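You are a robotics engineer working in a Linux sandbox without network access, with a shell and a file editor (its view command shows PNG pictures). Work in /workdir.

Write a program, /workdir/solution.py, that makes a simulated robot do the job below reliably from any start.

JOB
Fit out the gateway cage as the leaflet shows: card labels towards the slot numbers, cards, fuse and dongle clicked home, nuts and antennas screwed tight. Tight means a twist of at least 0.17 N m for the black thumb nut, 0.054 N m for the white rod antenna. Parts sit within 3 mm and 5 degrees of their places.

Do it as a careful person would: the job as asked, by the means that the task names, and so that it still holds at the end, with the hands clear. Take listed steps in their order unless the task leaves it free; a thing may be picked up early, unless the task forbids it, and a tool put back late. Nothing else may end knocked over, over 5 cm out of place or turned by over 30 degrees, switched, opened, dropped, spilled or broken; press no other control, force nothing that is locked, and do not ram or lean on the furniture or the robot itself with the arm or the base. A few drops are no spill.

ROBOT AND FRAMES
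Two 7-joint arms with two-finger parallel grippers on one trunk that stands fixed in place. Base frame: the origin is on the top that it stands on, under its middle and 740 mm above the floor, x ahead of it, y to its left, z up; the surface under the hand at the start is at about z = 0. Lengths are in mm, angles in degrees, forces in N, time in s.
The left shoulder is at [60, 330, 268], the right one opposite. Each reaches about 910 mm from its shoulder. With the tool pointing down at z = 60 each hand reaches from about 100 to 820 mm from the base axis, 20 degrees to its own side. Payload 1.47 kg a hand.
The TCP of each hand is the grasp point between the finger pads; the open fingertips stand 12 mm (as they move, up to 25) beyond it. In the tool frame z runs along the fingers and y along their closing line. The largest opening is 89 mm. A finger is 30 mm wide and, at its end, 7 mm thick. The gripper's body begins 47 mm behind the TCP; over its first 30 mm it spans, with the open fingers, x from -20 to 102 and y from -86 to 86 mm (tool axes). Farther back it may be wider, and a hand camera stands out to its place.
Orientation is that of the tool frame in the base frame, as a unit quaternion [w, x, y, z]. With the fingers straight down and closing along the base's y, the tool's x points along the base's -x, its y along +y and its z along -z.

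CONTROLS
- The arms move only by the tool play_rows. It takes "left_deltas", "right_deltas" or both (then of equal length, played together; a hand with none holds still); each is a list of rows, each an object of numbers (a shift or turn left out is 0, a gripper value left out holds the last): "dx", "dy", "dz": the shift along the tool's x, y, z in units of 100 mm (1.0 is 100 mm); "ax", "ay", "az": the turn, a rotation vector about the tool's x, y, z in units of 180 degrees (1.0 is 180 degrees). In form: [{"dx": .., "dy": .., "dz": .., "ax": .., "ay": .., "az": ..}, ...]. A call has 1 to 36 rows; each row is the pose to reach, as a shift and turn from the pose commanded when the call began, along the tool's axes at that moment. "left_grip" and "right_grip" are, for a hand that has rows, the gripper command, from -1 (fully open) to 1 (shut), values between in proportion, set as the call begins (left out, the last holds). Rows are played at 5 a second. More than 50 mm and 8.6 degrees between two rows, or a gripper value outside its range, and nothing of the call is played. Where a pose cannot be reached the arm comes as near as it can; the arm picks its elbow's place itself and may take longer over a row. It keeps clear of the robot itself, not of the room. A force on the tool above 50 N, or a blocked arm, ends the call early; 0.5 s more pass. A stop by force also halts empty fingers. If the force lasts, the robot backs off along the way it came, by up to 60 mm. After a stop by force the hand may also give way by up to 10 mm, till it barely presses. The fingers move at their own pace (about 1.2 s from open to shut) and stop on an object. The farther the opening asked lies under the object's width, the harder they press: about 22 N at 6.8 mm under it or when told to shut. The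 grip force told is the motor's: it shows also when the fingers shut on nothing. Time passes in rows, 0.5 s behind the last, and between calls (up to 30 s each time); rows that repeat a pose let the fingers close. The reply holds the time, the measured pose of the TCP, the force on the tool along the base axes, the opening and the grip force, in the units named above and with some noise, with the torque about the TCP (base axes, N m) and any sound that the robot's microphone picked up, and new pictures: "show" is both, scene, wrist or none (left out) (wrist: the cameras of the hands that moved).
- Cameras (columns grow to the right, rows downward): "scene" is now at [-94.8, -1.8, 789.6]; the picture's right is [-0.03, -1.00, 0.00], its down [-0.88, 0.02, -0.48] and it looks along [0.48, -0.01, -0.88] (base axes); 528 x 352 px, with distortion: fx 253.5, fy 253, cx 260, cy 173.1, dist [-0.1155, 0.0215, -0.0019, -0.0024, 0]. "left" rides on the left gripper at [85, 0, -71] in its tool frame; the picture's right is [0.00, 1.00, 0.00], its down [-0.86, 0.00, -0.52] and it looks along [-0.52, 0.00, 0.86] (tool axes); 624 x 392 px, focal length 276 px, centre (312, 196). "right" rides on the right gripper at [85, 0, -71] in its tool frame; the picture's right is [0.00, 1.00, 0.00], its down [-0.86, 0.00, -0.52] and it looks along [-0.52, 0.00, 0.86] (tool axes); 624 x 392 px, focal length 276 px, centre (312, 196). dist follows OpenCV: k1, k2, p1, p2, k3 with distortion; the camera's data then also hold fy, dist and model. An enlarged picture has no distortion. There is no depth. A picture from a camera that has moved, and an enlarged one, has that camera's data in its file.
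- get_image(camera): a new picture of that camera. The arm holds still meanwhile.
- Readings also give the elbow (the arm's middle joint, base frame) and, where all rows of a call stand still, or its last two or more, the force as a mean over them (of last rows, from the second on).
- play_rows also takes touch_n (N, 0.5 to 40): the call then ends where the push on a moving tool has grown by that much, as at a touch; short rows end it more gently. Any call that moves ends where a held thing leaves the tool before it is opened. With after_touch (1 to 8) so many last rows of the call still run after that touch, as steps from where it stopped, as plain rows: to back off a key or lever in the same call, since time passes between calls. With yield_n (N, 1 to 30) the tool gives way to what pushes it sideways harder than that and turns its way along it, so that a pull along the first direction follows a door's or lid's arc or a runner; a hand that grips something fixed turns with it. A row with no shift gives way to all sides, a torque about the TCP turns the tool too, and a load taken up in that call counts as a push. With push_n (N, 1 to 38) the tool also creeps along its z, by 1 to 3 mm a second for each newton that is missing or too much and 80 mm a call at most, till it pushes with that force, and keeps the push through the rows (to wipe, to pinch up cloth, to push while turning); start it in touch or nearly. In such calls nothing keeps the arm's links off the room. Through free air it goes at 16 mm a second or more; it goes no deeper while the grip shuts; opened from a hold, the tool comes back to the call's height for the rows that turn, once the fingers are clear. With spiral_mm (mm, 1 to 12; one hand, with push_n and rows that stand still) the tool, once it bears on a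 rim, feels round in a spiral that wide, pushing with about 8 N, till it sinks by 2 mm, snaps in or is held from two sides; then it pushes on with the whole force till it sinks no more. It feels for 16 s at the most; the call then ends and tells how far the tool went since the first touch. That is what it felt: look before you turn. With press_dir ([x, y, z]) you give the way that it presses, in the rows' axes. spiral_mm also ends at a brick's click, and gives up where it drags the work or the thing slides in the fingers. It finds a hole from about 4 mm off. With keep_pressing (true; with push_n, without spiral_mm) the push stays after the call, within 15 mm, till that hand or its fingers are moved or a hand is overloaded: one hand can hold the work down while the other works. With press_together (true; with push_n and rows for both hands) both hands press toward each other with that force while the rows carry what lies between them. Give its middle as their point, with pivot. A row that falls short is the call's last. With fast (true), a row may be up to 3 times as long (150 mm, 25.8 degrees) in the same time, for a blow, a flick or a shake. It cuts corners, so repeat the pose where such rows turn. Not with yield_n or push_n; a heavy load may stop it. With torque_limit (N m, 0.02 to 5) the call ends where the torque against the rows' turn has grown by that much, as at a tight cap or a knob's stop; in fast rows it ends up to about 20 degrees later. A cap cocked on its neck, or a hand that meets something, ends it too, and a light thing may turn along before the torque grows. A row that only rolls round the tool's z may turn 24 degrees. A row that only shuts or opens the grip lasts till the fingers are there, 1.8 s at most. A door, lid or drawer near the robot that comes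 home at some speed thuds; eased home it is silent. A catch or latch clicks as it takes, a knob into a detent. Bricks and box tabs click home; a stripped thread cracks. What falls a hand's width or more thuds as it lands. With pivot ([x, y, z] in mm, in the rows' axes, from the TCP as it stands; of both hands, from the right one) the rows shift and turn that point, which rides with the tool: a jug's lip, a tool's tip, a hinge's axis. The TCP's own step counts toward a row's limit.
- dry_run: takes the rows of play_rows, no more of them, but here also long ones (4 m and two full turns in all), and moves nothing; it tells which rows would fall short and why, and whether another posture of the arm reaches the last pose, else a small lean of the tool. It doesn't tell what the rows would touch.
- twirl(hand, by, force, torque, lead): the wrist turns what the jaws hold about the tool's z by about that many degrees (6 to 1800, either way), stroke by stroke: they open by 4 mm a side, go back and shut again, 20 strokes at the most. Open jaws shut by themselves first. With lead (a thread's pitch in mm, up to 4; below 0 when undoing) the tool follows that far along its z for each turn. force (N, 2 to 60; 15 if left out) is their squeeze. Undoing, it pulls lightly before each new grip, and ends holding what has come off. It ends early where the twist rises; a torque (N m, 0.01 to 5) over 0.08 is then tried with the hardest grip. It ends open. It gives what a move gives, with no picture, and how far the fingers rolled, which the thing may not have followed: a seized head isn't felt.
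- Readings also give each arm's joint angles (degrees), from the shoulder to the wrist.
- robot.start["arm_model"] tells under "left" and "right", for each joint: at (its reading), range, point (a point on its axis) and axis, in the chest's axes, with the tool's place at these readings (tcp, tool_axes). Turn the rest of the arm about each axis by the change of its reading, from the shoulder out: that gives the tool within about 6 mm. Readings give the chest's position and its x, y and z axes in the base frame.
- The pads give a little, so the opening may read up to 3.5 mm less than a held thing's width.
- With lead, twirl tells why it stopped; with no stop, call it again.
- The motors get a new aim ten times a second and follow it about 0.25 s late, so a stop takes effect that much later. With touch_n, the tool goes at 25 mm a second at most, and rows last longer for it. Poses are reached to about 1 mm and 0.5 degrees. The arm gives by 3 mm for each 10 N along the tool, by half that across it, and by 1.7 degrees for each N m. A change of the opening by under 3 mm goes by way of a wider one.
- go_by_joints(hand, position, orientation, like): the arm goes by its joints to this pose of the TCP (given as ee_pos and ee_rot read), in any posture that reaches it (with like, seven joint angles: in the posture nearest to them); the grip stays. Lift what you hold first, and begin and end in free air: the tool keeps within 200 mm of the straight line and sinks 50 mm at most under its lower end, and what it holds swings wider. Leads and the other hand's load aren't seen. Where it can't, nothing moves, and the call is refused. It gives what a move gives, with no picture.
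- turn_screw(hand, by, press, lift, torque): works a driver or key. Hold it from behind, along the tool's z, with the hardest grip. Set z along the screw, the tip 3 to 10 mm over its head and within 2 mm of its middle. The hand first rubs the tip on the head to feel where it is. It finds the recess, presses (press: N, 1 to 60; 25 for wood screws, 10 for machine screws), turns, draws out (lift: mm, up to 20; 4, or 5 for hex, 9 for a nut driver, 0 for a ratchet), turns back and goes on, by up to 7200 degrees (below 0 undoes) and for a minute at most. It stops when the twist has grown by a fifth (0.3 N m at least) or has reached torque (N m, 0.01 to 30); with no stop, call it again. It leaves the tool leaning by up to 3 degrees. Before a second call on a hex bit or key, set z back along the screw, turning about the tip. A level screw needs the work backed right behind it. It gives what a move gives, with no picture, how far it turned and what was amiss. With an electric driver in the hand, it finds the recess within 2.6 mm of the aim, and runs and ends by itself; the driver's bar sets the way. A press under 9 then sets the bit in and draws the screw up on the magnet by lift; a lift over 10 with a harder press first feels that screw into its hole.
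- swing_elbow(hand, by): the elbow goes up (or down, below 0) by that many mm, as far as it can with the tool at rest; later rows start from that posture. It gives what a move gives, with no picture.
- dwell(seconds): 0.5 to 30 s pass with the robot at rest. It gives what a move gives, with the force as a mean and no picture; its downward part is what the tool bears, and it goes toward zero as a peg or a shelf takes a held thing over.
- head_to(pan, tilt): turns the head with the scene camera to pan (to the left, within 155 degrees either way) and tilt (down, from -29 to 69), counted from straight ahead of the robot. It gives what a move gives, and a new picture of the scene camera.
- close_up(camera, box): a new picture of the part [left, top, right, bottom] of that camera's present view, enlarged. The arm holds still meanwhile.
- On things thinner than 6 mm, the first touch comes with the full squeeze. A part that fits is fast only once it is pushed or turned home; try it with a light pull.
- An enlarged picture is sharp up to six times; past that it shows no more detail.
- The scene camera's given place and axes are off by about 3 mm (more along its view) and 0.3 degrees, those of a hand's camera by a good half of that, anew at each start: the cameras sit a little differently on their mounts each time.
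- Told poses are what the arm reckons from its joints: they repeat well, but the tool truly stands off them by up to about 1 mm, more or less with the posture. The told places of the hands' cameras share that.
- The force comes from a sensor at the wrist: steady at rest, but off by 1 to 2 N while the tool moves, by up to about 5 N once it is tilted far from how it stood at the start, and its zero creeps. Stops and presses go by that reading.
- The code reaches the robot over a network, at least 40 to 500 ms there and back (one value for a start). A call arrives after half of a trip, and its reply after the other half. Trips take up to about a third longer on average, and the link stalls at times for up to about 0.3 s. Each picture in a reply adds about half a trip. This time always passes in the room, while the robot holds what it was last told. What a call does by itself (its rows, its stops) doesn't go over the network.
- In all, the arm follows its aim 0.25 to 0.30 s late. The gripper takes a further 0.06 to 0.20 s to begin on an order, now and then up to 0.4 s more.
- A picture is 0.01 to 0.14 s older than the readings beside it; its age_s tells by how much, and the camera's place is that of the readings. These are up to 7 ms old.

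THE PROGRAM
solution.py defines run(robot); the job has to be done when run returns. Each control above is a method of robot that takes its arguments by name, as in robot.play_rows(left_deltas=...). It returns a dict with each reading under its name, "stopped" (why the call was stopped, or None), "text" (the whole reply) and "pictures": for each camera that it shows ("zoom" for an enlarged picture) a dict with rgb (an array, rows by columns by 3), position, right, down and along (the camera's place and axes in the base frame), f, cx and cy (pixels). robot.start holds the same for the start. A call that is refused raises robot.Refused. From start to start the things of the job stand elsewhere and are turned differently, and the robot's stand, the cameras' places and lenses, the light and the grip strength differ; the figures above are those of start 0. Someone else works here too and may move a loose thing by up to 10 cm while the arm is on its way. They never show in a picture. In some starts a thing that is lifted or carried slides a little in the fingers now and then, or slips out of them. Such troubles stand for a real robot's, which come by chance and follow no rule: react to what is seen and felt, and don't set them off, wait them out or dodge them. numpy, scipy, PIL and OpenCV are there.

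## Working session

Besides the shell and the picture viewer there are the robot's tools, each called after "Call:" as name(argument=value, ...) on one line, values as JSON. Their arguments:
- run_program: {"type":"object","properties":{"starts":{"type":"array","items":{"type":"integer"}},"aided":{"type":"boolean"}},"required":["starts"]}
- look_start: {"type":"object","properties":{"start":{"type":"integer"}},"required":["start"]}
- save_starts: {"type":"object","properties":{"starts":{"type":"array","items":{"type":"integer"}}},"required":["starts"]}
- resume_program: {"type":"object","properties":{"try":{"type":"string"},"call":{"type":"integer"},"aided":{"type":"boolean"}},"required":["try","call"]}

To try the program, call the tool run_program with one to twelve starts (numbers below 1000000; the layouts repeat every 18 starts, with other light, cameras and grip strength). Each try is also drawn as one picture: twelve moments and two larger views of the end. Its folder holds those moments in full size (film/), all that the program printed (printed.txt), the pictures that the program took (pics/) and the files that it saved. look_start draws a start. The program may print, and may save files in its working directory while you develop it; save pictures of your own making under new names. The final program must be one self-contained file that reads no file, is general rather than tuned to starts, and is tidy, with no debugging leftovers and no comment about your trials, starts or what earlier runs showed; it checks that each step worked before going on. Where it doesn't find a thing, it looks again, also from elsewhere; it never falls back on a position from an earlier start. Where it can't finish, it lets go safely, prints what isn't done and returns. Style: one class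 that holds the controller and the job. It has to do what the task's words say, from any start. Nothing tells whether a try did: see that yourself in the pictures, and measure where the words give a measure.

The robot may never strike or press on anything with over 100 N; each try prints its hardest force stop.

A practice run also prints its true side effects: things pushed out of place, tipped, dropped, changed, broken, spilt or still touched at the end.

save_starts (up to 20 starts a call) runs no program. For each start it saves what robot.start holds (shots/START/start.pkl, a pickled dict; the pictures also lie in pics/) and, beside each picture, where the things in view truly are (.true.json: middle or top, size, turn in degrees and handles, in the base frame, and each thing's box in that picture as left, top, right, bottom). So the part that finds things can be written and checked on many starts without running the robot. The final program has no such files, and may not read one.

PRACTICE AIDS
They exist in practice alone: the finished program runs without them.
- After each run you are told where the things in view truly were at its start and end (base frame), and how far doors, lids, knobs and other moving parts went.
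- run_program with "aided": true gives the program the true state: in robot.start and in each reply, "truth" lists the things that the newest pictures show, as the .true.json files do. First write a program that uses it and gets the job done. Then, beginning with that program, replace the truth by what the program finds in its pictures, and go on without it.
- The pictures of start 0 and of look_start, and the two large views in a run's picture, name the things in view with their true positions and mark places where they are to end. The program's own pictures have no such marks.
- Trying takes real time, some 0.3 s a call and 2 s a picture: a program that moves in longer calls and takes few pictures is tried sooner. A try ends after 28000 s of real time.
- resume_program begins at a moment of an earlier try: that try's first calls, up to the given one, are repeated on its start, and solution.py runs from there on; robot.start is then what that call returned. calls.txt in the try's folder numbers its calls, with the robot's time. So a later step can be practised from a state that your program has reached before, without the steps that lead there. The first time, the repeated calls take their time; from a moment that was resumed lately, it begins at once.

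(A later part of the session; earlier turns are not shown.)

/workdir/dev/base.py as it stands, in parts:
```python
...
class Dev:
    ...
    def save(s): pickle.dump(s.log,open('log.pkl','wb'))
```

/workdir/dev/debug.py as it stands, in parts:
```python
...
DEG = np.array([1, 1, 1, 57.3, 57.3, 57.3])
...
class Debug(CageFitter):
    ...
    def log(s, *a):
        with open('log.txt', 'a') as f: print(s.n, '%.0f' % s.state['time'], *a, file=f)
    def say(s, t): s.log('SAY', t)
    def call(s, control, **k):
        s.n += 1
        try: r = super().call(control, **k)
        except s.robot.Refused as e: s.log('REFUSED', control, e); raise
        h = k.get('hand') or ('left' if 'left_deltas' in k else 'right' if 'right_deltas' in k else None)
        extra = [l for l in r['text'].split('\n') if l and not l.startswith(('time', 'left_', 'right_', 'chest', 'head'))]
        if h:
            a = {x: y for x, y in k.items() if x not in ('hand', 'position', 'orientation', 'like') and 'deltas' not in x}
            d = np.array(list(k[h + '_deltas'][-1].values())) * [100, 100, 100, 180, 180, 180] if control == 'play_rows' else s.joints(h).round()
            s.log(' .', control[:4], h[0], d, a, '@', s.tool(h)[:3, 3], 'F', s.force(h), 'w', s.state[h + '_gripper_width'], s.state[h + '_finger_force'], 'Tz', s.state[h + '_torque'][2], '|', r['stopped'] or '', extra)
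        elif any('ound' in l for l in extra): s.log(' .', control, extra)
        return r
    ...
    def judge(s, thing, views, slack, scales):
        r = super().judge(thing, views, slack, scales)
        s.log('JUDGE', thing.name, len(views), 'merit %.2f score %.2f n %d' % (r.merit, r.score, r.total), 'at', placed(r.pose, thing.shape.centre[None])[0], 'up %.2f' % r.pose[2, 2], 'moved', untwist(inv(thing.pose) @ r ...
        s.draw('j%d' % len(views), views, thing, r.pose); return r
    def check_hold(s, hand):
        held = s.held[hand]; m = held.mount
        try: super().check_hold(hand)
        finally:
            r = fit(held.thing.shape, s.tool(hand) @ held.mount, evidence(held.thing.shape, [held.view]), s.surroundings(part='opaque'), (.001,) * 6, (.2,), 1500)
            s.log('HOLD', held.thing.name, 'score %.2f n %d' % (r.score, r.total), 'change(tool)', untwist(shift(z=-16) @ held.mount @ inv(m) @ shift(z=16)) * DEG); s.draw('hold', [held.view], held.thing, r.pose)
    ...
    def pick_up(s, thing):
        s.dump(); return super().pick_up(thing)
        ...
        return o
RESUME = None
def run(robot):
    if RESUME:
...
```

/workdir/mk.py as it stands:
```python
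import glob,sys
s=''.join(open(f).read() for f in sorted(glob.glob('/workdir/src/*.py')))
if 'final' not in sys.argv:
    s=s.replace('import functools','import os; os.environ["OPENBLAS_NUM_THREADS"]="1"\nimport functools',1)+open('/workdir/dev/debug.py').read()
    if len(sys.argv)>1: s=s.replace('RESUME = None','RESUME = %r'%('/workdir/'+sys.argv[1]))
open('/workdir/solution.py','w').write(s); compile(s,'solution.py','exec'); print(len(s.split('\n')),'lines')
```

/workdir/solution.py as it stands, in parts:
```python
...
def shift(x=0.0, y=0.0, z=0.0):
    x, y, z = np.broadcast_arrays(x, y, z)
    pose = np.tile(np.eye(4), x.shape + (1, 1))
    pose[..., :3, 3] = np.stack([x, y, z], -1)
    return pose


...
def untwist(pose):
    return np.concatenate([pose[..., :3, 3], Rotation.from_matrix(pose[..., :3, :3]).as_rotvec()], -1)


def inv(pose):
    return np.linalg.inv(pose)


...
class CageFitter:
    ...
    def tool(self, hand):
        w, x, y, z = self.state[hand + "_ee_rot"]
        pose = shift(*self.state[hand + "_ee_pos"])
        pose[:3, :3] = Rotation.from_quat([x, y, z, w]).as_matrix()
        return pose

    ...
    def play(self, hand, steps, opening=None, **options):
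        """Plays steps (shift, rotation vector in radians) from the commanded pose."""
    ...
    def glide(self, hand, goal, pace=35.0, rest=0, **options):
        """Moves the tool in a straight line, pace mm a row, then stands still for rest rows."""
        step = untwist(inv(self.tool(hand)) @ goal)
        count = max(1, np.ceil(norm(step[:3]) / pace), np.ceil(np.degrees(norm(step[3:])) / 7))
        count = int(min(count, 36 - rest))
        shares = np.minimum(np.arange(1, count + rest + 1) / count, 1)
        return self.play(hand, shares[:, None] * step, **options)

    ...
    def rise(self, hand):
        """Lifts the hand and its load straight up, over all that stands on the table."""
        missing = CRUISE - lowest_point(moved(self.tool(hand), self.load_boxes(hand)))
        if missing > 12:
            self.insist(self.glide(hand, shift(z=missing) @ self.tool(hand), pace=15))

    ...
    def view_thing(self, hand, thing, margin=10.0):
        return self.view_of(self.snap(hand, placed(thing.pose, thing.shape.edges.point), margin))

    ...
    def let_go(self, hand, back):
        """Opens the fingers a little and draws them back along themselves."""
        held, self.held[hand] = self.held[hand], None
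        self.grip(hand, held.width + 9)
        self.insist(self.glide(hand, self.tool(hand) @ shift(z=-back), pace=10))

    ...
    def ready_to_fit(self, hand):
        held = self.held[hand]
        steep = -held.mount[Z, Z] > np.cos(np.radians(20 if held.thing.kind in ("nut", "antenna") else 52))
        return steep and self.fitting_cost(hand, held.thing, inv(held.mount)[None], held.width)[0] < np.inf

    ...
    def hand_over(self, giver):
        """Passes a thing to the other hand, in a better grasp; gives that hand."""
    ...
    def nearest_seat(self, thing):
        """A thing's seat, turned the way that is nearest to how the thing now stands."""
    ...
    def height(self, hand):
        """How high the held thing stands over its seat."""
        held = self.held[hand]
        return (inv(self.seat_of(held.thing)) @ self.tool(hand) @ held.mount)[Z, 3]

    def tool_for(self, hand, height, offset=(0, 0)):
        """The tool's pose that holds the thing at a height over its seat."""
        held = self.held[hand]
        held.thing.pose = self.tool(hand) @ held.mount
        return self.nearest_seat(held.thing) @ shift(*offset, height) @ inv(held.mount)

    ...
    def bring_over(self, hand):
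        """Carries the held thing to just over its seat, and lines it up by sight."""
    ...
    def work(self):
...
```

```bash
cd /workdir; grep -v ' \. go_b' runs/012_start3/log.txt | cut -c1-260 | head -120
```

```text
4 10  . play l [0. 0. 0. 0. 0. 0.] {'left_grip': 1.0} @ [454.8  84.6 273.3] F [-0.2  0.1 -0.1] w 0.0 17.8 Tz 0.0 |  ["left joints allow a turn about the tool's z of: [20.0, -320.0]"]
5 12  . play r [0. 0. 0. 0. 0. 0.] {'right_grip': 1.0} @ [ 476.1 -341.3  270.8] F [-0.1  0.   0. ] w 0.0 20.6 Tz 0.0 |  ["right joints allow a turn about the tool's z of: [350.0, -40.0]"]
97 130 CAL left [14.4  4.1 10.6  0.5 -0.4 -1.4] [ 303.  -185.2    0.1]
116 158 CAL right [ 9.1  0.7  9.6 -2.1 -0.7 -1.6] [ 302.7 -185.4    0. ]
122 173 JUDGE red card of slot 1 2 merit 0.66 score 0.72 n 959 at [474.2 -91.1  13.8] up -0.08 moved [   0.5   -0.6   -0.6   -2.5   -0.1 -179.4]
129 210 JUDGE blue card of slot 6 2 merit 0.51 score 0.70 n 742 at [410.8  29.8  48.4] up 1.00 moved [-0.3  0.2 -0.7 -0.   0.1 -0.1]
136 222 JUDGE black card of slot 4 2 merit 0.70 score 0.77 n 901 at [ 357.7 -581.1   11.6] up -0.01 moved [  -0.2    0.4   -1.4    1.    -0.  -179.8]
142 235 JUDGE dongle 2 merit 0.77 score 0.82 n 186 at [ 286.7 -469.6   26.3] up 1.00 moved [ 1.5  0.8  0.3  2.5 -1.2 -3.3]
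148 244 JUDGE antenna of slot 3 2 merit 0.68 score 0.86 n 363 at [ 286.6 -364.1   35.1] up 1.00 moved [ 0.9 -0.3 -1.7  0.   0.2 -0. ]
148 244 SAY fan
148 244 DUMP cpu 61
154 254 JUDGE fan 2 merit 0.72 score 0.79 n 502 at [ 410.  -464.4   45.7] up 1.00 moved [-1.   1.1 -3.4  1.6 -0.2 -0.3]
154 254 PICK fan 70 right cost 25 w 30 44 [-6.1 -0.   8. ] [-0.3 -0.  -1. ] [-27.4  -2.2   0.  142.1  18.6  47.3  49. ]
155 258  . play r [0. 0. 0. 0. 0. 0.] {'right_grip': 0.011235955056179803} @ [ 411.  -498.8  209.4] F [ 0.  -0.9 -0.2] w 43.5 0.0 Tz 0.01 |  ["right joints allow a turn about the tool's z of: [40.0, -320.0]"]
157 262  . play r [ 6.3 -0.2 24.1  0.2 -0.   0.2] {'touch_n': 8} @ [ 408.1 -472.8  135. ] F [ 0.1 -1.1 -0.1] w 43.5 0.0 Tz 0.01 |  ["right joints allow a turn about the tool's z of: [120.0, -220.0]"]
159 263 JUDGE fan 3 merit 0.76 score 0.82 n 696 at [ 408.6 -464.9   48.1] up 1.00 moved [ 0.3 -0.7  2.5 -1.4 -0.5  0.2]
159 263 JUDGE fan 1 merit 0.81 score 0.89 n 269 at [ 408.4 -464.8   48.4] up 1.00 moved [-0.  -0.1  0.3 -0.1  0.2  0.1]
160 265  . play r [-0.7 -0.2  5.8 -1.8  0.  -0.2] {'touch_n': 8} @ [ 409.2 -471.   129.6] F [ 0.1 -0.7 -0.1] w 43.5 0.1 Tz 0.0 |  ["right joints allow a turn about the tool's z of: [120.0, -220.0]"]
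161 267  . play r [-0.2  0.7 26.7 -0.1  0.  -0.1] {'touch_n': 6} @ [ 407.8 -463.5  103.2] F [-0.1 -1.2 -0.3] w 43.5 0.0 Tz 0.0 |  ["right joints allow a turn about the tool's z of: [120.0, -220.0]"]
162 269  . play r [0. 0. 0. 0. 0. 0.] {'right_grip': 1.0} @ [ 408.  -463.8  103.6] F [-0.1 -0.9 -0.1] w 30.1 27.3 Tz -0.02 |  ["right joints allow a turn about the tool's z of: [120.0, -220.0]"]
163 271  . play r [-10.    0.3 -38.7   0.   -0.   -0. ] {} @ [ 407.7 -463.5  143.5] F [ 0.  -1.  -1.3] w 30.1 28.2 Tz -0.01 |  ["right joints allow a turn about the tool's z of: [120.0, -230.0]"]
164 273  . play r [-20.5   0.4 -78.5   0.   -0.   -0. ] {} @ [ 407.8 -463.6  225.1] F [ 0.  -1.1 -1.1] w 30.1 27.6 Tz 0.0 |  ["right joints allow a turn about the tool's z of: [120.0, -240.0]"]
166 274 HOLD fan score 0.94 n 293 change(tool) [ 0.7  0.  -0.8  0.4 -0.5 -0.1]
170 279 HOLD fan score 0.89 n 293 change(tool) [ 0.2 -0.   0.2  0.   0.1 -0. ]
172 281 JUDGE cage 1 merit 0.29 score 0.77 n 554 at [ 302.6 -185.6   51.2] up 1.00 moved [ 0.1 -0.1 -0.3  0.   0.1 -0.1]
173 284  . play r [10.6 -0.7 41.7 -0.   0.2  0.1] {'touch_n': 8} @ [ 311.4 -109.7  180.9] F [-0.1 -0.9 -1.2] w 30.1 27.6 Tz 0.0 |  ["right joints allow a turn about the tool's z of: [210.0, -150.0]"]
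175 286 HOLD fan score 0.94 n 293 change(tool) [ 0.1  0.  -0.1 -0.  -0.2  0.1]
177 287 JUDGE cage 1 merit 0.22 score 0.73 n 368 at [ 302.7 -185.5   51.5] up 1.00 moved [-0.   0.1  0.2  0.   0.   0. ]
178 289  . play r [-0.7  0.7  0.1  0.1  0.  -0. ] {'touch_n': 8} @ [ 312.3 -110.3  180.8] F [ 0.  -0.7 -1.2] w 30.1 27.9 Tz -0.01 |  ["right joints allow a turn about the tool's z of: [210.0, -150.0]"]
179 292  . play r [ 3.7 -0.4 15.3  0.1  0.  -0. ] {'touch_n': 5} @ [ 311.6 -110.5  165.1] F [ 0.3 -0.6 -1.3] w 30.1 27.5 Tz 0.01 |  ["right joints allow a turn about the tool's z of: [210.0, -150.0]"]
179 292 SAY h 56.1
180 296  . play r [14.1 -0.1 54.3  0.1 -0.  -0.1] {'touch_n': 8} @ [ 311.9 -110.2  109.7] F [ 0.3 -0.4 -0.7] w 30.1 27.7 Tz 0.0 |  ["right joints allow a turn about the tool's z of: [200.0, -140.0]"]
180 296 SAY h 0.7
181 297  . play r [ 0.4 -0.   1.5  0.   0.   0. ] {} @ [ 312.  -110.3  109.7] F [-0.4 -0.7  3.3] w 30.1 27.8 Tz -0.01 |  ["right joints allow a turn about the tool's z of: [200.0, -140.0]"]
181 297 SAY h 0.7
182 299  . play r [ 0.4 -0.   1.5  0.   0.  -0. ] {} @ [ 312.4 -109.9  109.7] F [-1.6 -2.2  7.1] w 30.1 28.4 Tz -0.07 |  ["right joints allow a turn about the tool's z of: [200.0, -140.0]"]
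182 299 SAY h 0.7
183 300  . play r [ 0.4 -0.   1.5 -0.  -0.   0. ] {} @ [ 312.5 -109.7  109.7] F [-2.5 -2.9 11.5] w 30.1 28.1 Tz -0.06 |  ["right joints allow a turn about the tool's z of: [200.0, -140.0]"]
183 300 SAY h 0.7
184 301  . play r [ 0.4 -0.   1.5 -0.  -0.   0. ] {} @ [ 312.7 -109.5  109.7] F [-3.3 -3.6 14.2] w 30.1 27.5 Tz -0.05 |  ["right joints allow a turn about the tool's z of: [200.0, -140.0]"]
184 301 SAY h 0.7
185 303  . play r [ 0.4 -0.   1.5 -0.  -0.  -0. ] {} @ [ 312.8 -109.4  109.7] F [-4.9 -5.8 19.8] w 30.1 26.9 Tz -0.01 |  ["right joints allow a turn about the tool's z of: [200.0, -140.0]"]
185 303 SAY h 0.7
186 304  . play r [ 0.4 -0.   1.5  0.   0.  -0. ] {} @ [ 312.8 -109.4  109.6] F [-5.8 -6.9 22.4] w 30.1 28.0 Tz 0.03 |  ["right joints allow a turn about the tool's z of: [200.0, -140.0]"]
186 304 SAY h 0.6
187 306  . play r [ 0.4 -0.   1.5 -0.   0.  -0. ] {} @ [ 312.9 -109.4  109.6] F [-5.8 -7.2 26.4] w 30.1 28.0 Tz 0.04 |  ["right joints allow a turn about the tool's z of: [200.0, -140.0]"]
187 306 SAY h 0.6
188 307  . play r [ 0.4  0.   1.5 -0.   0.   0. ] {} @ [ 312.9 -109.3  109.3] F [-6.5 -8.3 29.3] w 30.1 27.7 Tz 0.01 |  ["right joints allow a turn about the tool's z of: [200.0, -140.0]"]
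188 307 SAY h 0.3
189 309  . play r [0. 0. 0. 0. 0. 0.] {'right_grip': 0.1235955056179775} @ [ 312.8 -109.4  109.3] F [ 0.  -1.  -0.5] w 39.2 0.1 Tz -0.01 |  ["right joints allow a turn about the tool's z of: [200.0, -140.0]"]
190 311  . play r [  0.  -0. -30.  -0.  -0.  -0.] {} @ [ 312.4 -103.4  125.7] F [ 0.4 -0.9 -0.6] w 39.2 0.1 Tz -0.03 |  ["right joints allow a turn about the tool's z of: [200.0, -140.0]"]
191 312  . play r [ -6.4  -0.  -25.2  -0.   -0.   -0. ] {} @ [ 312.5 -103.4  152.2] F [ 0.2 -1.1 -0.4] w 39.2 0.0 Tz -0.03 |  ["right joints allow a turn about the tool's z of: [210.0, -150.0]"]
193 313 JUDGE fan 1 merit 0.71 score 0.80 n 255 at [ 312.8 -108.3   54.1] up 1.00 moved [-0.9  0.4  0.1  0.  -0.2  0.1]
193 313 SAY seated [-0.9  0.4  0.1  0.  -0.   0. ]
193 313 SAY filter
193 313 DUMP cpu 63
199 321 JUDGE filter 2 merit 0.79 score 0.83 n 486 at [ 408.3 -520.7   48.3] up 1.00 moved [ 0.4 -0.4 -1.5  0.4 -3.2  0.1]
199 321 PICK filter 40 right cost 28 w 30 44 [ 0. -0.  5.] [ 0. -0. -1.] [ -28.8   -1.9    0.   142.3    0.2   39.5 -118.9]
200 325  . play r [0. 0. 0. 0. 0. 0.] {'right_grip': 0.011235955056179803} @ [ 395.  -604.9  190.7] F [-0.2 -1.1 -0.1] w 44.5 0.0 Tz -0.02 |  ["right joints allow a turn about the tool's z of: [230.0, -120.0]"]
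202 329  . play r [-0.1  0.1 23.6  0.2  0.   0.1] {'touch_n': 8} @ [ 407.9 -521.2  136.3] F [ 0.1 -1.2 -0.1] w 44.5 0.0 Tz 0.0 |  ["right joints allow a turn about the tool's z of: [290.0, -50.0]"]
204 331 JUDGE filter 3 merit 0.71 score 0.81 n 716 at [ 408.3 -520.9   48.6] up 1.00 moved [-0.2  0.   0.3  0.1  0.  -0. ]
204 331 JUDGE filter 1 merit 0.61 score 0.91 n 229 at [ 408.2 -521.1   48.7] up 1.00 moved [-0.1  0.   0.1  0.1  0.3  0.1]
205 332  . play r [ 0.4  0.2  7.8  0.3 -0.4 -0.2] {'touch_n': 8} @ [ 408.3 -520.4  128.4] F [ 0.1 -1.  -0.2] w 44.5 0.0 Tz -0.01 |  ["right joints allow a turn about the tool's z of: [290.0, -50.0]"]
206 334  . play r [-0.2 -0.  26.6 -0.2  0.2  0.3] {'touch_n': 6} @ [ 408.3 -520.8  101.8] F [ 0.  -1.1  0.1] w 44.5 0.1 Tz -0.01 |  ["right joints allow a turn about the tool's z of: [290.0, -50.0]"]
207 336  . play r [0. 0. 0. 0. 0. 0.] {'right_grip': 1.0} @ [ 408.3 -520.7  101.8] F [ 0.1 -1.1  0.2] w 30.1 27.7 Tz -0.01 |  ["right joints allow a turn about the tool's z of: [290.0, -50.0]"]
208 338  . play r [  0.   0. -40.   0.   0.  -0.] {} @ [ 408.3 -521.   142. ] F [-0.1 -1.1 -0.5] w 30.1 27.5 Tz -0.02 |  ["right joints allow a turn about the tool's z of: [290.0, -60.0]"]
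209 340  . play r [ -0.   -0.2 -80.3  -0.    0.   -0. ] {} @ [ 408.1 -520.3  222.5] F [ 0.1 -1.4 -0.5] w 30.1 28.4 Tz -0.02 |  ["right joints allow a turn about the tool's z of: [300.0, -60.0]"]
211 342 HOLD filter score 0.98 n 194 change(tool) [-0.6 -0.2  0.1  0.2 -0.2 -0.1]
214 346 HOLD filter score 0.93 n 195 change(tool) [ 0.2  0.1 -0.3 -0.2 -0.1 -0.2]
216 348 JUDGE cage 1 merit 0.25 score 0.77 n 247 at [ 302.5 -186.    51.6] up 1.00 moved [ 0.5 -0.1  0.1  0.   0.   0. ]
217 351  . play r [-1.1 -0.  43.   0.2  0.3  0.2] {'touch_n': 8} @ [314.8 -89.6 179.5] F [-0.2 -1.1 -0.3] w 30.1 27.9 Tz -0.01 |  ["right joints allow a turn about the tool's z of: [260.0, -190.0]"]
219 352 HOLD filter score 0.96 n 205 change(tool) [ 0.  -0.   5.5  0.   0.   0.2]
221 354 JUDGE cage 1 merit 0.29 score 0.74 n 432 at [ 302.4 -185.8   51.6] up 1.00 moved [-0.2 -0.1  0.   0.   0.  -0.1]
222 356  . play r [ 0.  -0.1 -5.2 -0.  -0.3  0. ] {'touch_n': 8} @ [314.8 -89.6 184.7] F [ 0.1 -1.  -0.2] w 30.1 27.9 Tz -0.01 |  ["right joints allow a turn about the tool's z of: [260.0, -190.0]"]
224 357 HOLD filter score 0.93 n 206 change(tool) [-0.2 -0.1  0.2 -0.   0.  -0. ]
226 359 JUDGE cage 1 merit 0.27 score 0.69 n 375 at [ 302.4 -185.8   51.7] up 1.00 moved [ 0.1  0.1  0.1  0.  -0.   0.1]
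227 360  . play r [ 0.1  0.1 -0.4 -0.2  0.1 -0.5] {'touch_n': 8} @ [314.6 -89.6 184.6] F [ 0.1 -1.2 -0.7] w 30.1 27.4 Tz -0.02 |  ["right joints allow a turn about the tool's z of: [260.0, -190.0]"]
228 363  . play r [ 0.2  0.1 15.5  0.1  0.4  0. ] {'touch_n': 5} @ [314.7 -88.7 177.5] F [-0.3 -0.9 -0.5] w 30.1 28.2 Tz 0.0 | stopped in row 8 (right hand): the force on the tool changed by as much as was asked; the commanded pose now lies on the row's line, 
228 363 SAY h 64.5
228 363 Traceback (most recent call last):
  File "solution.py", line 1604, in run
    try: job.work()
         ~~~~~~~~^^
  File "solution.py", line 1535, in work
    self.insert(hand)
    ~~~~~~~~~~~^^^^^^
  File "solution.py", line 1510, in insert
    raise SystemExit
SystemExit

228 363 DUMP cpu 66
```

```bash
cd /workdir && grep -v ' \. go_b' runs/012_start0/log.txt | cut -c1-260 | head -50
```

```text
4 10  . play l [0. 0. 0. 0. 0. 0.] {'left_grip': 1.0} @ [426.5 321.2 266.4] F [-0.1 -0.1  0.1] w 0.0 17.4 Tz 0.0 |  ["left joints allow a turn about the tool's z of: [60.0, -350.0]"]
5 12  . play r [0. 0. 0. 0. 0. 0.] {'right_grip': 1.0} @ [ 444.7 -128.6  286.7] F [0.2 0.1 0.1] w 0.0 18.1 Tz 0.0 |  ["right joints allow a turn about the tool's z of: [330.0, -20.0]"]
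96 136 CAL left [ 8.6  9.1 32.3 -1.3  2.   0.8] [335.3 -59.9   0.1]
115 165 CAL right [  6.8 -10.7  -7.3  -1.8  -3.7  -1.4] [336.3 -60.4  -0.1]
122 187 JUDGE red card of slot 1 2 merit 0.64 score 0.85 n 467 at [407.6 184.4  48.5] up 1.00 moved [ 0.   0.4 -0.8 -0.1  0.3  0.2]
128 200 JUDGE orange card of slot 7 2 merit 0.64 score 0.73 n 604 at [407.7 224.3  48.7] up 1.00 moved [ 0.5  0.3 -1.1  0.2 -5.8 -0.1]
134 212 JUDGE green card of slot 2 2 merit 0.61 score 0.68 n 755 at [358.1 129.3  50.1] up 1.00 moved [-0.1  1.6  2.1  0.7 -0.2  0.6]
140 223 JUDGE green card of slot 5 2 merit 0.67 score 0.80 n 546 at [358.6 130.1  49.1] up 1.00 moved [   0.2    0.3    0.6    0.2    1.2 -179.5]
146 242 JUDGE blue card of slot 6 2 merit 0.63 score 0.70 n 1031 at [484.2  60.3  12.1] up -0.01 moved [  -0.8    0.5   -1.1   -0.5   -0.9 -179.5]
153 256 JUDGE black card of slot 4 2 merit 0.67 score 0.77 n 759 at [ 429.1 -200.9   37.7] up 0.85 moved [   1.8    0.2   -0.1   -0.3   -0.  -179.6]
153 256 SAY fan
153 256 DUMP cpu 58
159 271 JUDGE fan 2 merit 0.75 score 0.81 n 458 at [ 397.7 -336.1   47.4] up 1.00 moved [ 0.3 -1.1 -1.5 -0.3  0.3  0.1]
159 271 PICK fan 80 right cost 24 w 30 44 [ 0.  -0.   6.5] [ 0. -0. -1.] [ -0.9 -13.3   0.  154.2  -0.5  38.8  35.2]
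160 275  . play r [0. 0. 0. 0. 0. 0.] {'right_grip': 0.011235955056179803} @ [ 418.1 -362.4  194. ] F [-0.2  0.   0. ] w 43.3 0.0 Tz -0.01 |  ["right joints allow a turn about the tool's z of: [60.0, -290.0]"]
162 280  . play r [-0.4 -0.2 23.5 -0.1 -0.1 -0.1] {'touch_n': 8} @ [ 397.2 -334.9  136.8] F [-0.1  0.3  0. ] w 43.3 0.0 Tz -0.01 |  ["right joints allow a turn about the tool's z of: [190.0, -260.0]"]
164 281 JUDGE fan 3 merit 0.75 score 0.79 n 668 at [ 397.4 -336.5   48.4] up 1.00 moved [0.1 0.3 1.  0.2 0.1 0.2]
164 281 JUDGE fan 1 merit 0.77 score 0.83 n 331 at [ 396.9 -336.4   48.2] up 1.00 moved [ 0.3  0.4 -0.2 -0.2 -0.3 -0.1]
165 283  . play r [ 0.1  1.4  7.1 -0.1 -0.2 -0.2] {'touch_n': 8} @ [ 397.  -337.2  130.4] F [-0.3  0.4  0.2] w 43.3 0.1 Tz -0.01 |  ["right joints allow a turn about the tool's z of: [190.0, -260.0]"]
166 285  . play r [-0.9 -0.7 27.4  0.3  0.   0.1] {'touch_n': 6} @ [ 396.3 -336.4  102.1] F [-0.2  0.2  0.2] w 43.3 0.0 Tz -0.01 |  ["right joints allow a turn about the tool's z of: [150.0, -220.0]"]
167 286  . play r [0. 0. 0. 0. 0. 0.] {'right_grip': 1.0} @ [ 396.3 -336.5  102.4] F [-0.4 -0.2  0.2] w 30.0 21.9 Tz -0.01 |  ["right joints allow a turn about the tool's z of: [150.0, -220.0]"]
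168 289  . play r [  0.2  -0.  -40.    0.   -0.   -0. ] {} @ [ 396.8 -336.2  142. ] F [-0.2  0.2 -0.2] w 0.0 17.8 Tz -0.02 |  ["right joints allow a turn about the tool's z of: [190.0, -260.0]"]
169 290  . play r [  0.3  -0.3 -81.9  -0.   -0.   -0. ] {} @ [ 396.7 -336.2  142.8] F [-0.5  0.4  0. ] w 0.0 17.7 Tz -0.01 | stopped in row 1 (right hand): the held thing left the tool; the commanded pose is now the measured one ["right joints allow a turn abo
169 290 Traceback (most recent call last):
  File "solution.py", line 1604, in run
    try: job.work()
         ~~~~~~~~^^
  File "solution.py", line 1531, in work
    hand = self.pick_up(thing)
  File "solution.py", line 1592, in pick_up
    s.dump(); return super().pick_up(thing)
                     ~~~~~~~~~~~~~~~^^^^^^^
  File "solution.py", line 1325, in pick_up
    self.rise(hand)
    ~~~~~~~~~^^^^^^
  File "solution.py", line 1092, in rise
    self.insist(self.glide(hand, shift(z=missing) @ self.tool(hand), pace=15))
    ~~~~~~~~~~~^^^^^^^^^^^^^^^^^^^^^^^^^^^^^^^^^^^^^^^^^^^^^^^^^^^^^^^^^^^^^^^
  File "solution.py", line 908, in insist
    raise RuntimeError(f"a move was stopped: {reply['stopped']}")
RuntimeError: a move was stopped: stopped in row 1 (right hand): the held thing left the tool; the commanded pose is now the measured one

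169 290 DUMP cpu 60
```

```bash
cd /workdir && grep '^228' runs/012_start3/log.txt | head -1; ls runs/012_start3/dbg | tail -22 | tr '\n' ' '; cat mont.py; cd runs/012_start3/dbg; python /workdir/mont.py /workdir/v/a.png 3 0.9 0172* 0177* 0193* 0216* 0224* 0226*
```

```text
228 363  . play r [ 0.2  0.1 15.5  0.1  0.4  0. ] {'touch_n': 5} @ [314.7 -88.7 177.5] F [-0.3 -0.9 -0.5] w 30.1 28.2 Tz 0.0 | stopped in row 8 (right hand): the force on the tool changed by as much as was asked; the commanded pose now lies on the row's line, as far along as the tool got ["right joints allow a turn about the tool's z of: [260.0, -180.0]", "stopped in row 8 (right hand): the force on the tool changed by as much as was asked; the commanded pose now lies on the row's line, as far along as the tool got"]
0136_j2_bla.jpg 0142_j2_don.jpg 0148_j2_ant.jpg 0154_j2_fan.jpg 0159_j1_fan.jpg 0159_j3_fan.jpg 0166_hold_fan.jpg 0170_hold_fan.jpg 0172_j1_cag.jpg 0175_hold_fan.jpg 0177_j1_cag.jpg 0193_j1_fan.jpg 0199_j2_fil.jpg 0204_j1_fil.jpg 0204_j3_fil.jpg 0211_hold_fil.jpg 0214_hold_fil.jpg 0216_j1_cag.jpg 0219_hold_fil.jpg 0221_j1_cag.jpg 0224_hold_fil.jpg 0226_j1_cag.jpg import sys
from PIL import Image, ImageDraw
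def mont(files,out,cols=3,scale=1.0,labels=None):
    ims=[Image.open(f).convert('RGB') if isinstance(f,str) else Image.fromarray(f) for f in files]
    ims=[i.resize((int(i.width*scale),int(i.height*scale)),Image.LANCZOS) for i in ims]
    w=max(i.width for i in ims);h=max(i.height for i in ims)
    rows=(len(ims)+cols-1)//cols
    M=Image.new('RGB',(w*cols,h*rows))
    for k,i in enumerate(ims):
        M.paste(i,(w*(k%cols),h*(k//cols)))
        ImageDraw.Draw(M).text((w*(k%cols)+3,h*(k//cols)+3),str(labels[k]) if labels else (files[k][-28:] if isinstance(files[k],str) else str(k)),fill=(255,255,0))
    M.save(out)
if __name__=='__main__':
    mont(sys.argv[4:],sys.argv[1],int(sys.argv[2]),float(sys.argv[3]))
```

View /workdir/v/a.png

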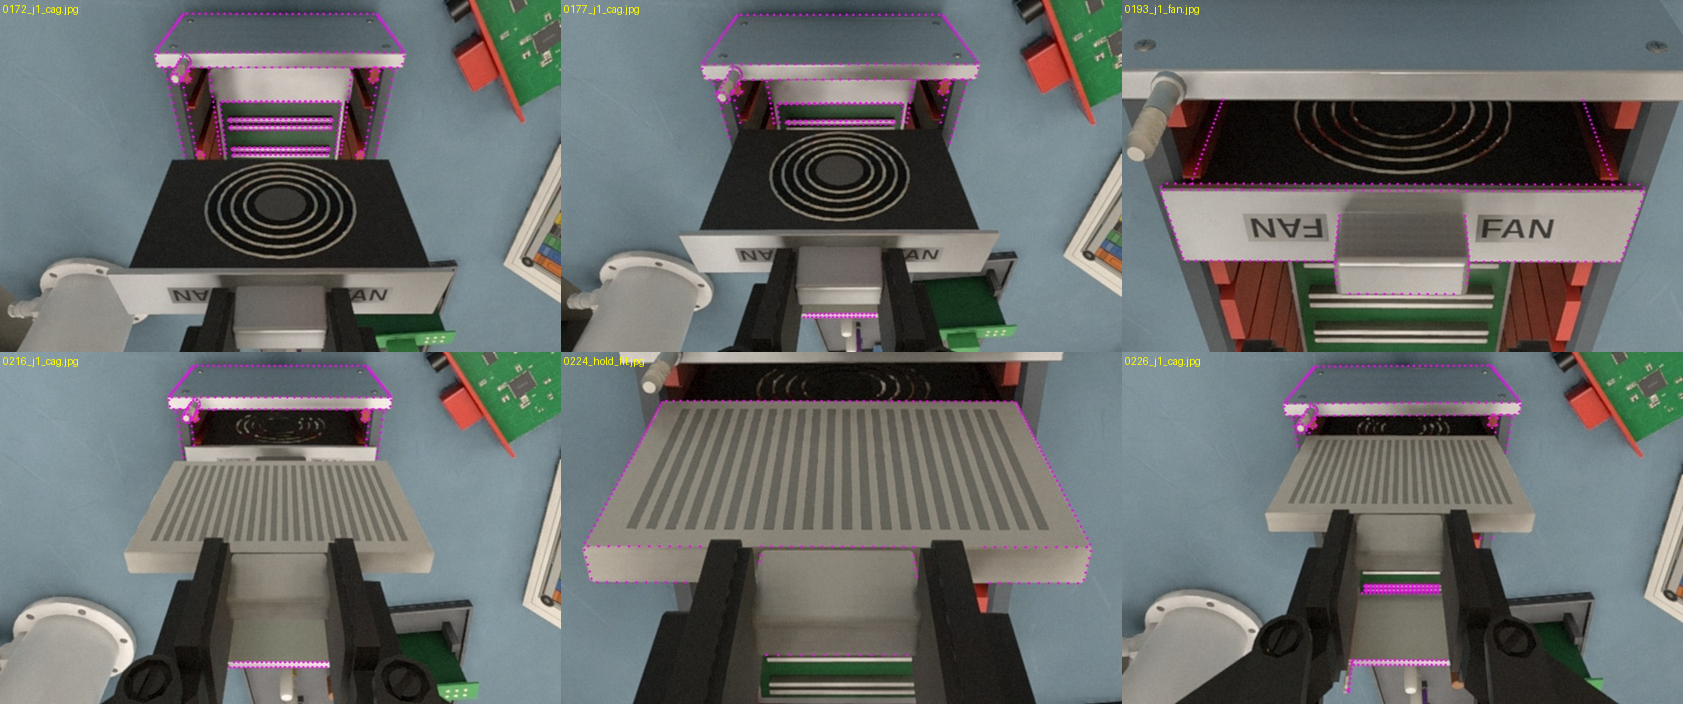

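```bash
cd /workdir && ls runs/012_start3/pics | tail -30 | tr '\n' ' '; tail -45 runs/012_start3/calls.txt | cut -c1-100 | head -14
```

```text
199_zoom.json 199_zoom.png 201_zoom.json 201_zoom.png 204_zoom.json 204_zoom.png 207_zoom.json 207_zoom.png 224_zoom.json 224_zoom.png 227_zoom.json 227_zoom.png 231_zoom.json 231_zoom.png 236_zoom.json 236_zoom.png 244_zoom.json 244_zoom.png 247_zoom.json 247_zoom.png 249_zoom.json 249_zoom.png 252_zoom.json 252_zoom.png 254_zoom.json 254_zoom.png 258_zoom.json 258_zoom.png 260_zoom.json 260_zoom.png 184 301.3 s play_rows
185 302.7 s play_rows
186 304.1 s play_rows
187 305.5 s play_rows
188 306.8 s play_rows
189 309.3 s play_rows
190 310.6 s play_rows
191 311.8 s play_rows
192 313.1 s dwell
193 313.3 s close_up
194 316.8 s go_by_joints
195 318.0 s dwell
196 318.3 s close_up
197 320.0 s go_by_joints
```

```bash
cd /workdir && python - <<'E'
from PIL import Image
a=Image.open('runs/012_start3/pics/224_zoom.png').convert('RGB')
import numpy as np
g=lambda i:Image.fromarray((255*(np.array(i)/255.)**.65).astype('uint8'))
L=g(a.crop((20,95,200,392)).resize((540,891),Image.LANCZOS));R=g(a.crop((430,95,610,392)).resize((540,891),Image.LANCZOS))
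M=Image.new('RGB',(1080,891));M.paste(L,(0,0));M.paste(R,(540,0));M.save('v/a.png')
E
```

```text
(no output)
```

View /workdir/v/a.png

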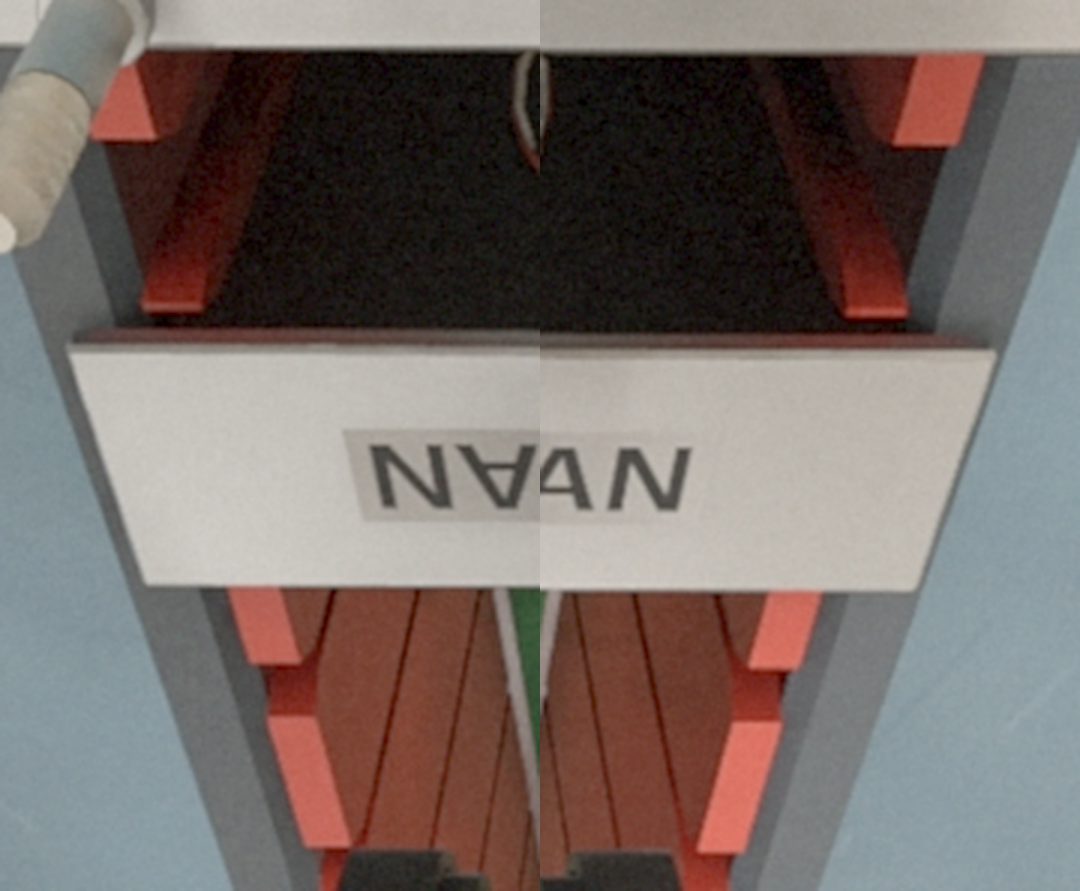

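```bash
cd /workdir && python - <<'E'
p='dev/debug.py'
s=open(p).read()
s=s.replace("""if l and not l.startswith(('time', 'left_', 'right_', 'chest', 'head'))]""","""if l and not l.startswith(('time', 'left_', 'right_', 'chest', 'head', 'left joints allow', 'right joints allow')) and l != r['stopped']]""")
s=s.replace("""    try: job.work()
""","""    try: exec(EXP, {**globals(), 'job': job, 's': job}) if EXP else job.work()
""").replace("RESUME = None","RESUME = None\nEXP = None")
open(p,'w').write(s)
s=open('mk.py').read()
s=s.replace("open('/workdir/solution.py','w')","    if len(sys.argv)>2: s=s.replace('EXP = None','EXP = %r'%open(sys.argv[2]).read())\nopen('/workdir/solution.py','w')")
open('mk.py','w').write(s)
E
cat > dev/x1.py <<'E'
h='right'
def H(t): s.say('%s h %.1f off %s'%(t,s.height(h),(untwist(inv(s.nearest_seat(s.held[h].thing))@s.tool(h)@s.held[h].mount)*DEG).round(2)))
def down(): return (-s.tool(h)[Z,:3])
def up(to,off=(0,0)):
    s.glide(h,shift(z=to-s.height(h))@s.tool(h),pace=8); s.glide(h,s.tool_for(h,to,off),rest=2); H('up')
up(72,(1.5,1.5))
r=s.play(h,np.zeros((2,6)),push_n=8,spiral_mm=4,press_dir=down().tolist()); H('spiral'); s.log(list(r))
s.play(h,np.zeros((2,6))); H('still')
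up(72,(-1.5,-1.5))
s.glide(h,shift(z=-20)@s.tool(h),pace=2,yield_n=2,touch_n=10); H('yield')
s.glide(h,shift(z=-40)@s.tool(h),pace=5,yield_n=2,touch_n=10); H('yield')
up(72,(1.5,-1.5))
s.glide(h,shift(z=-20)@s.tool(h),pace=2,touch_n=12); H('plain')
up(72,(0,4))
r=s.play(h,np.zeros((2,6)),push_n=8,spiral_mm=5,press_dir=down().tolist()); H('spiral')
s.check_hold(h)
def insert(hand):
    global h
    h=hand; thing=s.held[h].thing; H('start')
    s.play(h,np.zeros((2,6)),push_n=8,spiral_mm=4,press_dir=down().tolist()); H('spiral')
    for n in (12,16,20,25,30,38):
        r=s.play(h,np.zeros((3,6)),push_n=n,press_dir=down().tolist()); H('push')
        if s.height(h)<1: break
    s.play(h,np.zeros((3,6)),push_n=1,press_dir=down().tolist()); H('ease')
    s.let_go(hand, 30)
    thing.pose, thing.fitted = s.nearest_seat(thing), True
    s.rise(hand)
    result = s.judge(thing, [s.view_thing(hand, thing)], (1, 1, 3, 1, 1, 1), (2, 1, 0.5, 0.3))
insert(h)
for thing in s.steps[2:6]:
    s.say(thing.name)
    hand = s.pick_up(thing)
    for _ in range(2):
        if not s.ready_to_fit(hand): hand = s.hand_over(hand)
    s.bring_over(hand)
    insert(hand)
E
python mk.py runs/012_start3/state0228.pkl dev/x1.py
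```

```text
1608 lines
```

Call:
resume_program(try="012_start3", call=228)

```text
start 3: the program crashed; ended at 431 s after 28 calls; force stops 0; side effects: none; picture: runs/013_start3/film.png
truly, at the start (base frame, mm): gateway cage middle [303.0, -186.0, 51.0], turned -97.0 degrees; white dust filter middle [408.0, -521.0, 48.0], turned -90.0 degrees; fan cassette middle [408.0, -465.0, 48.0], turned -90.0 degrees; lock bar middle [264.0, 125.0, 16.0], turned -90.0 degrees; red supply card middle [474.0, -92.0, 14.0], turned -145.0 degrees; green input card middle [408.0, -365.0, 48.0], turned -90.0 degrees; yellow radio card middle [174.0, 171.0, 8.0], turned -179.0 degrees; black logic card middle [357.0, -582.0, 12.0], turned -95.0 degrees; green input card middle [534.0, 213.0, 8.0], turned -172.0 degrees; blue network card middle [411.0, 30.0, 48.0], turned 88.0 degrees; orange radio card middle [408.0, 125.0, 48.0], turned -90.0 degrees; black thumb nut middle [314.0, 38.0, 13.0], turned 19.0 degrees; black thumb nut middle [313.0, 155.0, 13.0], turned -96.0 degrees; brown fuse carrier middle [333.0, -417.0, 21.0], turned 2.0 degrees; purple licence dongle middle [286.0, -470.0, 26.0], turned -90.0 degrees; white rod antenna middle [286.0, -365.0, 36.0], turned -90.0 degrees
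truly, at the end (base frame, mm): gateway cage middle [302.0, -185.0, 51.0], turned -97.0 degrees; white dust filter middle [315.0, -89.0, 54.0], turned -97.0 degrees; fan cassette middle [311.0, -109.0, 54.0], turned 83.0 degrees; lock bar middle [264.0, 125.0, 16.0], turned -90.0 degrees; red supply card middle [474.0, -92.0, 14.0], turned -145.0 degrees; green input card middle [408.0, -365.0, 48.0], turned -90.0 degrees; yellow radio card middle [174.0, 171.0, 8.0], turned -179.0 degrees; black logic card middle [357.0, -582.0, 12.0], turned -95.0 degrees; green input card middle [534.0, 213.0, 8.0], turned -172.0 degrees; blue network card middle [411.0, 30.0, 48.0], turned 88.0 degrees; orange radio card middle [408.0, 125.0, 48.0], turned -90.0 degrees; black thumb nut middle [314.0, 38.0, 13.0], turned 19.0 degrees; black thumb nut middle [313.0, 155.0, 13.0], turned -96.0 degrees; brown fuse carrier middle [333.0, -417.0, 21.0], turned 2.0 degrees; purple licence dongle middle [286.0, -470.0, 26.0], turned -90.0 degrees; white rod antenna middle [286.0, -365.0, 36.0], turned -90.0 degrees
eturn super().pick_up(thing)
    ~~~~~~^^
  File "solution.py", line 1590, in dump
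    pickle.dump(d, open('state%04d.pkl' % s.n, 'wb')); s.log('DUMP cpu %.0f' % time.process_time())
    ~~~~~~~~~~~^^^^^^^^^^^^^^^^^^^^^^^^^^^^^^^^^^^^^^
AttributeError: Can't get local object 'run.<locals>.<lambda>'

Traceback (most recent call last):
  File "solution.py", line 1607, in run
    job.dump()
    ~~~~~~~~^^
  File "solution.py", line 1590, in dump
    pickle.dump(d, open('state%04d.pkl' % s.n, 'wb')); s.log('DUMP cpu %.0f' % time.process_time())
    ~~~~~~~~~~~^^^^^^^^^^^^^^^^^^^^^^^^^^^^^^^^^^^^^^
AttributeError: Can't get local object 'run.<locals>.<lambda>'
```

```bash
cd /workdir; sed -e "s/'press_dir': \[[^]]*\]/pd/" runs/013_start3/log.txt | cut -c1-520 | head -52
```

```text
229 362  . play r [  0.1   0.1 -15.6  -0.    0.   -0. ] {} @ [315.8 -89.9 185. ] F [ 0.2 -1.  -0.4] w 30.1 27.7 Tz -0.02 |  []
230 363  . play r [ 1.8 -2.6  0.1  0.3 -0.4  0.1] {} @ [313.2 -87.4 184.8] F [ 0.  -1.1 -0.6] w 30.1 28.5 Tz -0.01 |  []
230 363 SAY up h 71.8 off [ 2.   2.  71.8  0.3 -0.1  0.2]
231 372  . play r [0. 0. 0. 0. 0. 0.] {'push_n': 8, 'spiral_mm': 4, pd} @ [314.4 -88.5 122.7] F [ 0.4 -1.5  1.1] w 30.1 27.3 Tz -0.02 | stopped in row 2 (right hand): it sank and bears again, or is held from two sides; the commanded pose is now the measured one ['the right tool went since the first touch: [0.0, -0.9, -17.9]']
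231 372 SAY spiral h 9.7 off [ 0.8  0.3  9.7 -0.2 -0.1 -0. ]
231 372 ['stopped', 'text', 'time', 'left_ee_pos', 'left_ee_rot', 'left_wrist_force', 'left_mean force', 'left_torque', 'left_gripper_width', 'left_finger_force', 'left_joint angles', 'left_elbow', 'right_ee_pos', 'right_ee_rot', 'right_wrist_force', 'right_mean force', 'right_torque', 'right_gripper_width', 'right_finger_force', 'right_joint angles', 'right_elbow', "right joints allow a turn about the tool's z of", 'the right tool went since the first touch', 'chest position', 'chest axes', 'head pan, tilt', 'stop
232 373  . play r [0. 0. 0. 0. 0. 0.] {} @ [314.5 -88.5 122.8] F [ 0.  -1.6  0.8] w 30.1 27.7 Tz -0.03 |  []
232 373 SAY still h 9.8 off [ 0.9  0.3  9.8 -0.2 -0.2 -0. ]
233 375  . play r [  0.6   0.2 -62.2  -0.   -0.    0. ] {} @ [313.8 -88.6 184.9] F [ 0.2 -1.1 -0.3] w 30.1 27.6 Tz -0.01 |  []
234 376  . play r [-2.3  2.6 -0.1  0.2 -0.2  0. ] {} @ [317.  -91.  184.6] F [ 0.1 -1.  -0.6] w 30.1 28.1 Tz 0.0 |  []
234 376 SAY up h 71.6 off [-1.1 -2.5 71.7 -0.2 -0.2 -0. ]
235 378  . play r [-0.2 -0.1 20.  -0.  -0.   0. ] {'yield_n': 2, 'touch_n': 10} @ [315.9 -89.9 179.4] F [-0.5 -1.1  0.4] w 30.1 28.0 Tz -0.03 | stopped in row 6 (right hand): the force on the tool changed by as much as was asked; the commanded pose now lies on the row's line, as far along as the tool got []
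235 378 SAY yield h 66.4 off [-0.2 -1.3 66.5 -0.2 -0.2 -0. ]
236 380  . play r [-0.4 -0.1 40.  -0.  -0.   0. ] {'yield_n': 2, 'touch_n': 10} @ [315.8 -89.2 178.9] F [-0.3 -1.1  0.6] w 30.1 27.6 Tz 0.0 | stopped in row 3 (right hand): the force on the tool changed by as much as was asked; the commanded pose now lies on the row's line, as far along as the tool got []
236 380 SAY yield h 65.9 off [ 0.5 -1.1 65.9 -0.2 -0.2 -0. ]
237 381  . play r [ 0.1  0.  -6.1 -0.  -0.   0. ] {} @ [315.1 -89.4 185.2] F [ 0.3 -1.2 -0.6] w 30.1 27.6 Tz -0.02 |  []
238 382  . play r [ 1.4  1.2  0.3  0.2 -0.2  0. ] {} @ [316.5 -87.9 183.9] F [ 0.3 -1.  -0.6] w 30.1 28.0 Tz -0.01 |  []
238 382 SAY up h 70.9 off [ 1.9 -1.6 70.9 -0.2 -0.2 -0. ]
239 384  . play r [-0.2 -0.1 20.  -0.  -0.   0. ] {'touch_n': 12} @ [316.8 -86.9 179.5] F [-1.2 -0.7  0.7] w 30.1 27.9 Tz 0.02 | stopped in row 7 (right hand): the force on the tool changed by as much as was asked; the commanded pose now lies on the row's line, as far along as the tool got []
239 384 SAY plain h 66.5 off [ 2.8 -1.5 66.5  0.2  0.1  0.1]
240 385  . play r [ 0.  -0.  -5.5 -0.   0.   0. ] {} @ [317.2 -87.9 184.7] F [ 0.2 -1.1 -0.4] w 30.1 27.7 Tz -0.02 |  []
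241 386  . play r [-1.9 -6.2 -0.3 -0.1  0.2 -0. ] {} @ [310.6 -88.7 184.6] F [ 0.1 -1.  -0.6] w 30.1 27.8 Tz -0.01 |  []
241 386 SAY up h 71.6 off [ 0.4  4.2 71.6 -0.2 -0.2 -0. ]
242 411  . play r [0. 0. 0. 0. 0. 0.] {'push_n': 8, 'spiral_mm': 5, pd} @ [314.  -90.8 122.4] F [0.2 2.5 9.1] w 30.1 28.0 Tz 0.35 |  ['the right tool went since the first touch: [0.6, -2.0, -0.5]']
242 411 SAY spiral h 9.4 off [-1.1  0.6  9.4 -0.  -0.7 -0.8]
244 412 HOLD filter score 0.81 n 113 change(tool) [ 0.3  0.4 -0.3 -0.   2.1 -0.8]
244 412 SAY start h 9.5 off [-0.1  0.2  9.6 -0.1 -2.9 -0. ]
245 417  . play r [0. 0. 0. 0. 0. 0.] {'push_n': 8, 'spiral_mm': 4, pd} @ [314.1 -89.2 122.1] F [ 0.1 -1.3  1. ] w 30.1 28.3 Tz 0.02 | stopped in row 2 (right hand): it sank and bears again, or is held from two sides; the commanded pose is now the measured one ['the right tool went since the first touch: [-0.2, 1.6, 0.0]']
245 417 SAY spiral h 9.4 off [ 0.8  0.2  9.4 -0.2 -1.8 -0.4]
246 418  . play r [0. 0. 0. 0. 0. 0.] {'push_n': 12, pd} @ [314.  -89.1 121.7] F [-4.4 -5.5 12.9] w 30.1 27.8 Tz 0.07 |  []
246 418 SAY push h 9.0 off [ 0.9  0.4  9.  -0.1 -1.7 -0.4]
247 420  . play r [0. 0. 0. 0. 0. 0.] {'push_n': 16, pd} @ [314.2 -89.1 121.3] F [-5.6 -6.9 16.4] w 30.1 27.6 Tz 0.13 |  []
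247 420 SAY push h 8.6 off [ 0.8  0.3  8.6  0.  -1.5 -0.4]
248 421  . play r [0. 0. 0. 0. 0. 0.] {'push_n': 20, pd} @ [314.7 -88.9 120.9] F [-7.4 -8.4 21.4] w 30.1 28.5 Tz 0.12 |  []
248 421 SAY push h 8.2 off [ 1.1 -0.2  8.2  0.  -1.5 -0.3]
249 422  . play r [0. 0. 0. 0. 0. 0.] {'push_n': 25, pd} @ [314.9 -88.9 120.9] F [-9.1 -9.7 26.1] w 30.1 28.3 Tz 0.11 |  []
249 422 SAY push h 8.2 off [ 1.  -0.4  8.2 -0.  -1.4 -0.3]
250 424  . play r [0. 0. 0. 0. 0. 0.] {'push_n': 30, pd} @ [315.  -88.8 120.8] F [-9.2 -9.4 29.5] w 30.1 27.7 Tz 0.11 |  []
250 424 SAY push h 8.1 off [ 1.1 -0.5  8.1  0.1 -1.3 -0.3]
251 425  . play r [0. 0. 0. 0. 0. 0.] {'push_n': 38, pd} @ [315.2 -88.7 120.7] F [-11.7 -11.1  36.1] w 30.1 27.9 Tz 0.1 |  []
251 425 SAY push h 8.0 off [ 1.1 -0.6  8.   0.1 -1.1 -0.3]
252 427  . play r [0. 0. 0. 0. 0. 0.] {'push_n': 1, pd} @ [314.2 -89.8 121.4] F [ 0.5 -0.4 -0.8] w 30.1 27.7 Tz 0.02 |  []
252 427 SAY ease h 8.7 off [ 0.4  0.1  8.7 -0.1 -1.9 -0.5]
253 428  . play r [0. 0. 0. 0. 0. 0.] {'right_grip': 0.1235955056179775} @ [314.2 -89.8 121.3] F [ 0.4 -1.  -0.1] w 39.2 0.1 Tz -0.02 |  []
254 430  . play r [ -0.  -0. -30.   0.   0.  -0.] {} @ [314.3 -89.4 151.2] F [ 0.  -1.  -0.1] w 39.2 0.1 Tz -0.02 |  []
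256 431 JUDGE filter 1 merit 0.21 score 0.79 n 166 at [314.5 -89.3  55.4] up 1.00 moved [ 0.4  0.1  1.   0.   0.2 -0.1]
256 431 SAY green card of slot 2
256 431 Traceback (most recent call last):
  File "solution.py", line 1605, in run
    try: exec(EXP, {**globals(), 'job': job, 's': job}) if EXP else job.work()
         ~~~~^^^^^^^^^^^^^^^^^^^^^^^^^^^^^^^^^^^^^^^^^^
  File "<string>", line 32, in <module>
```

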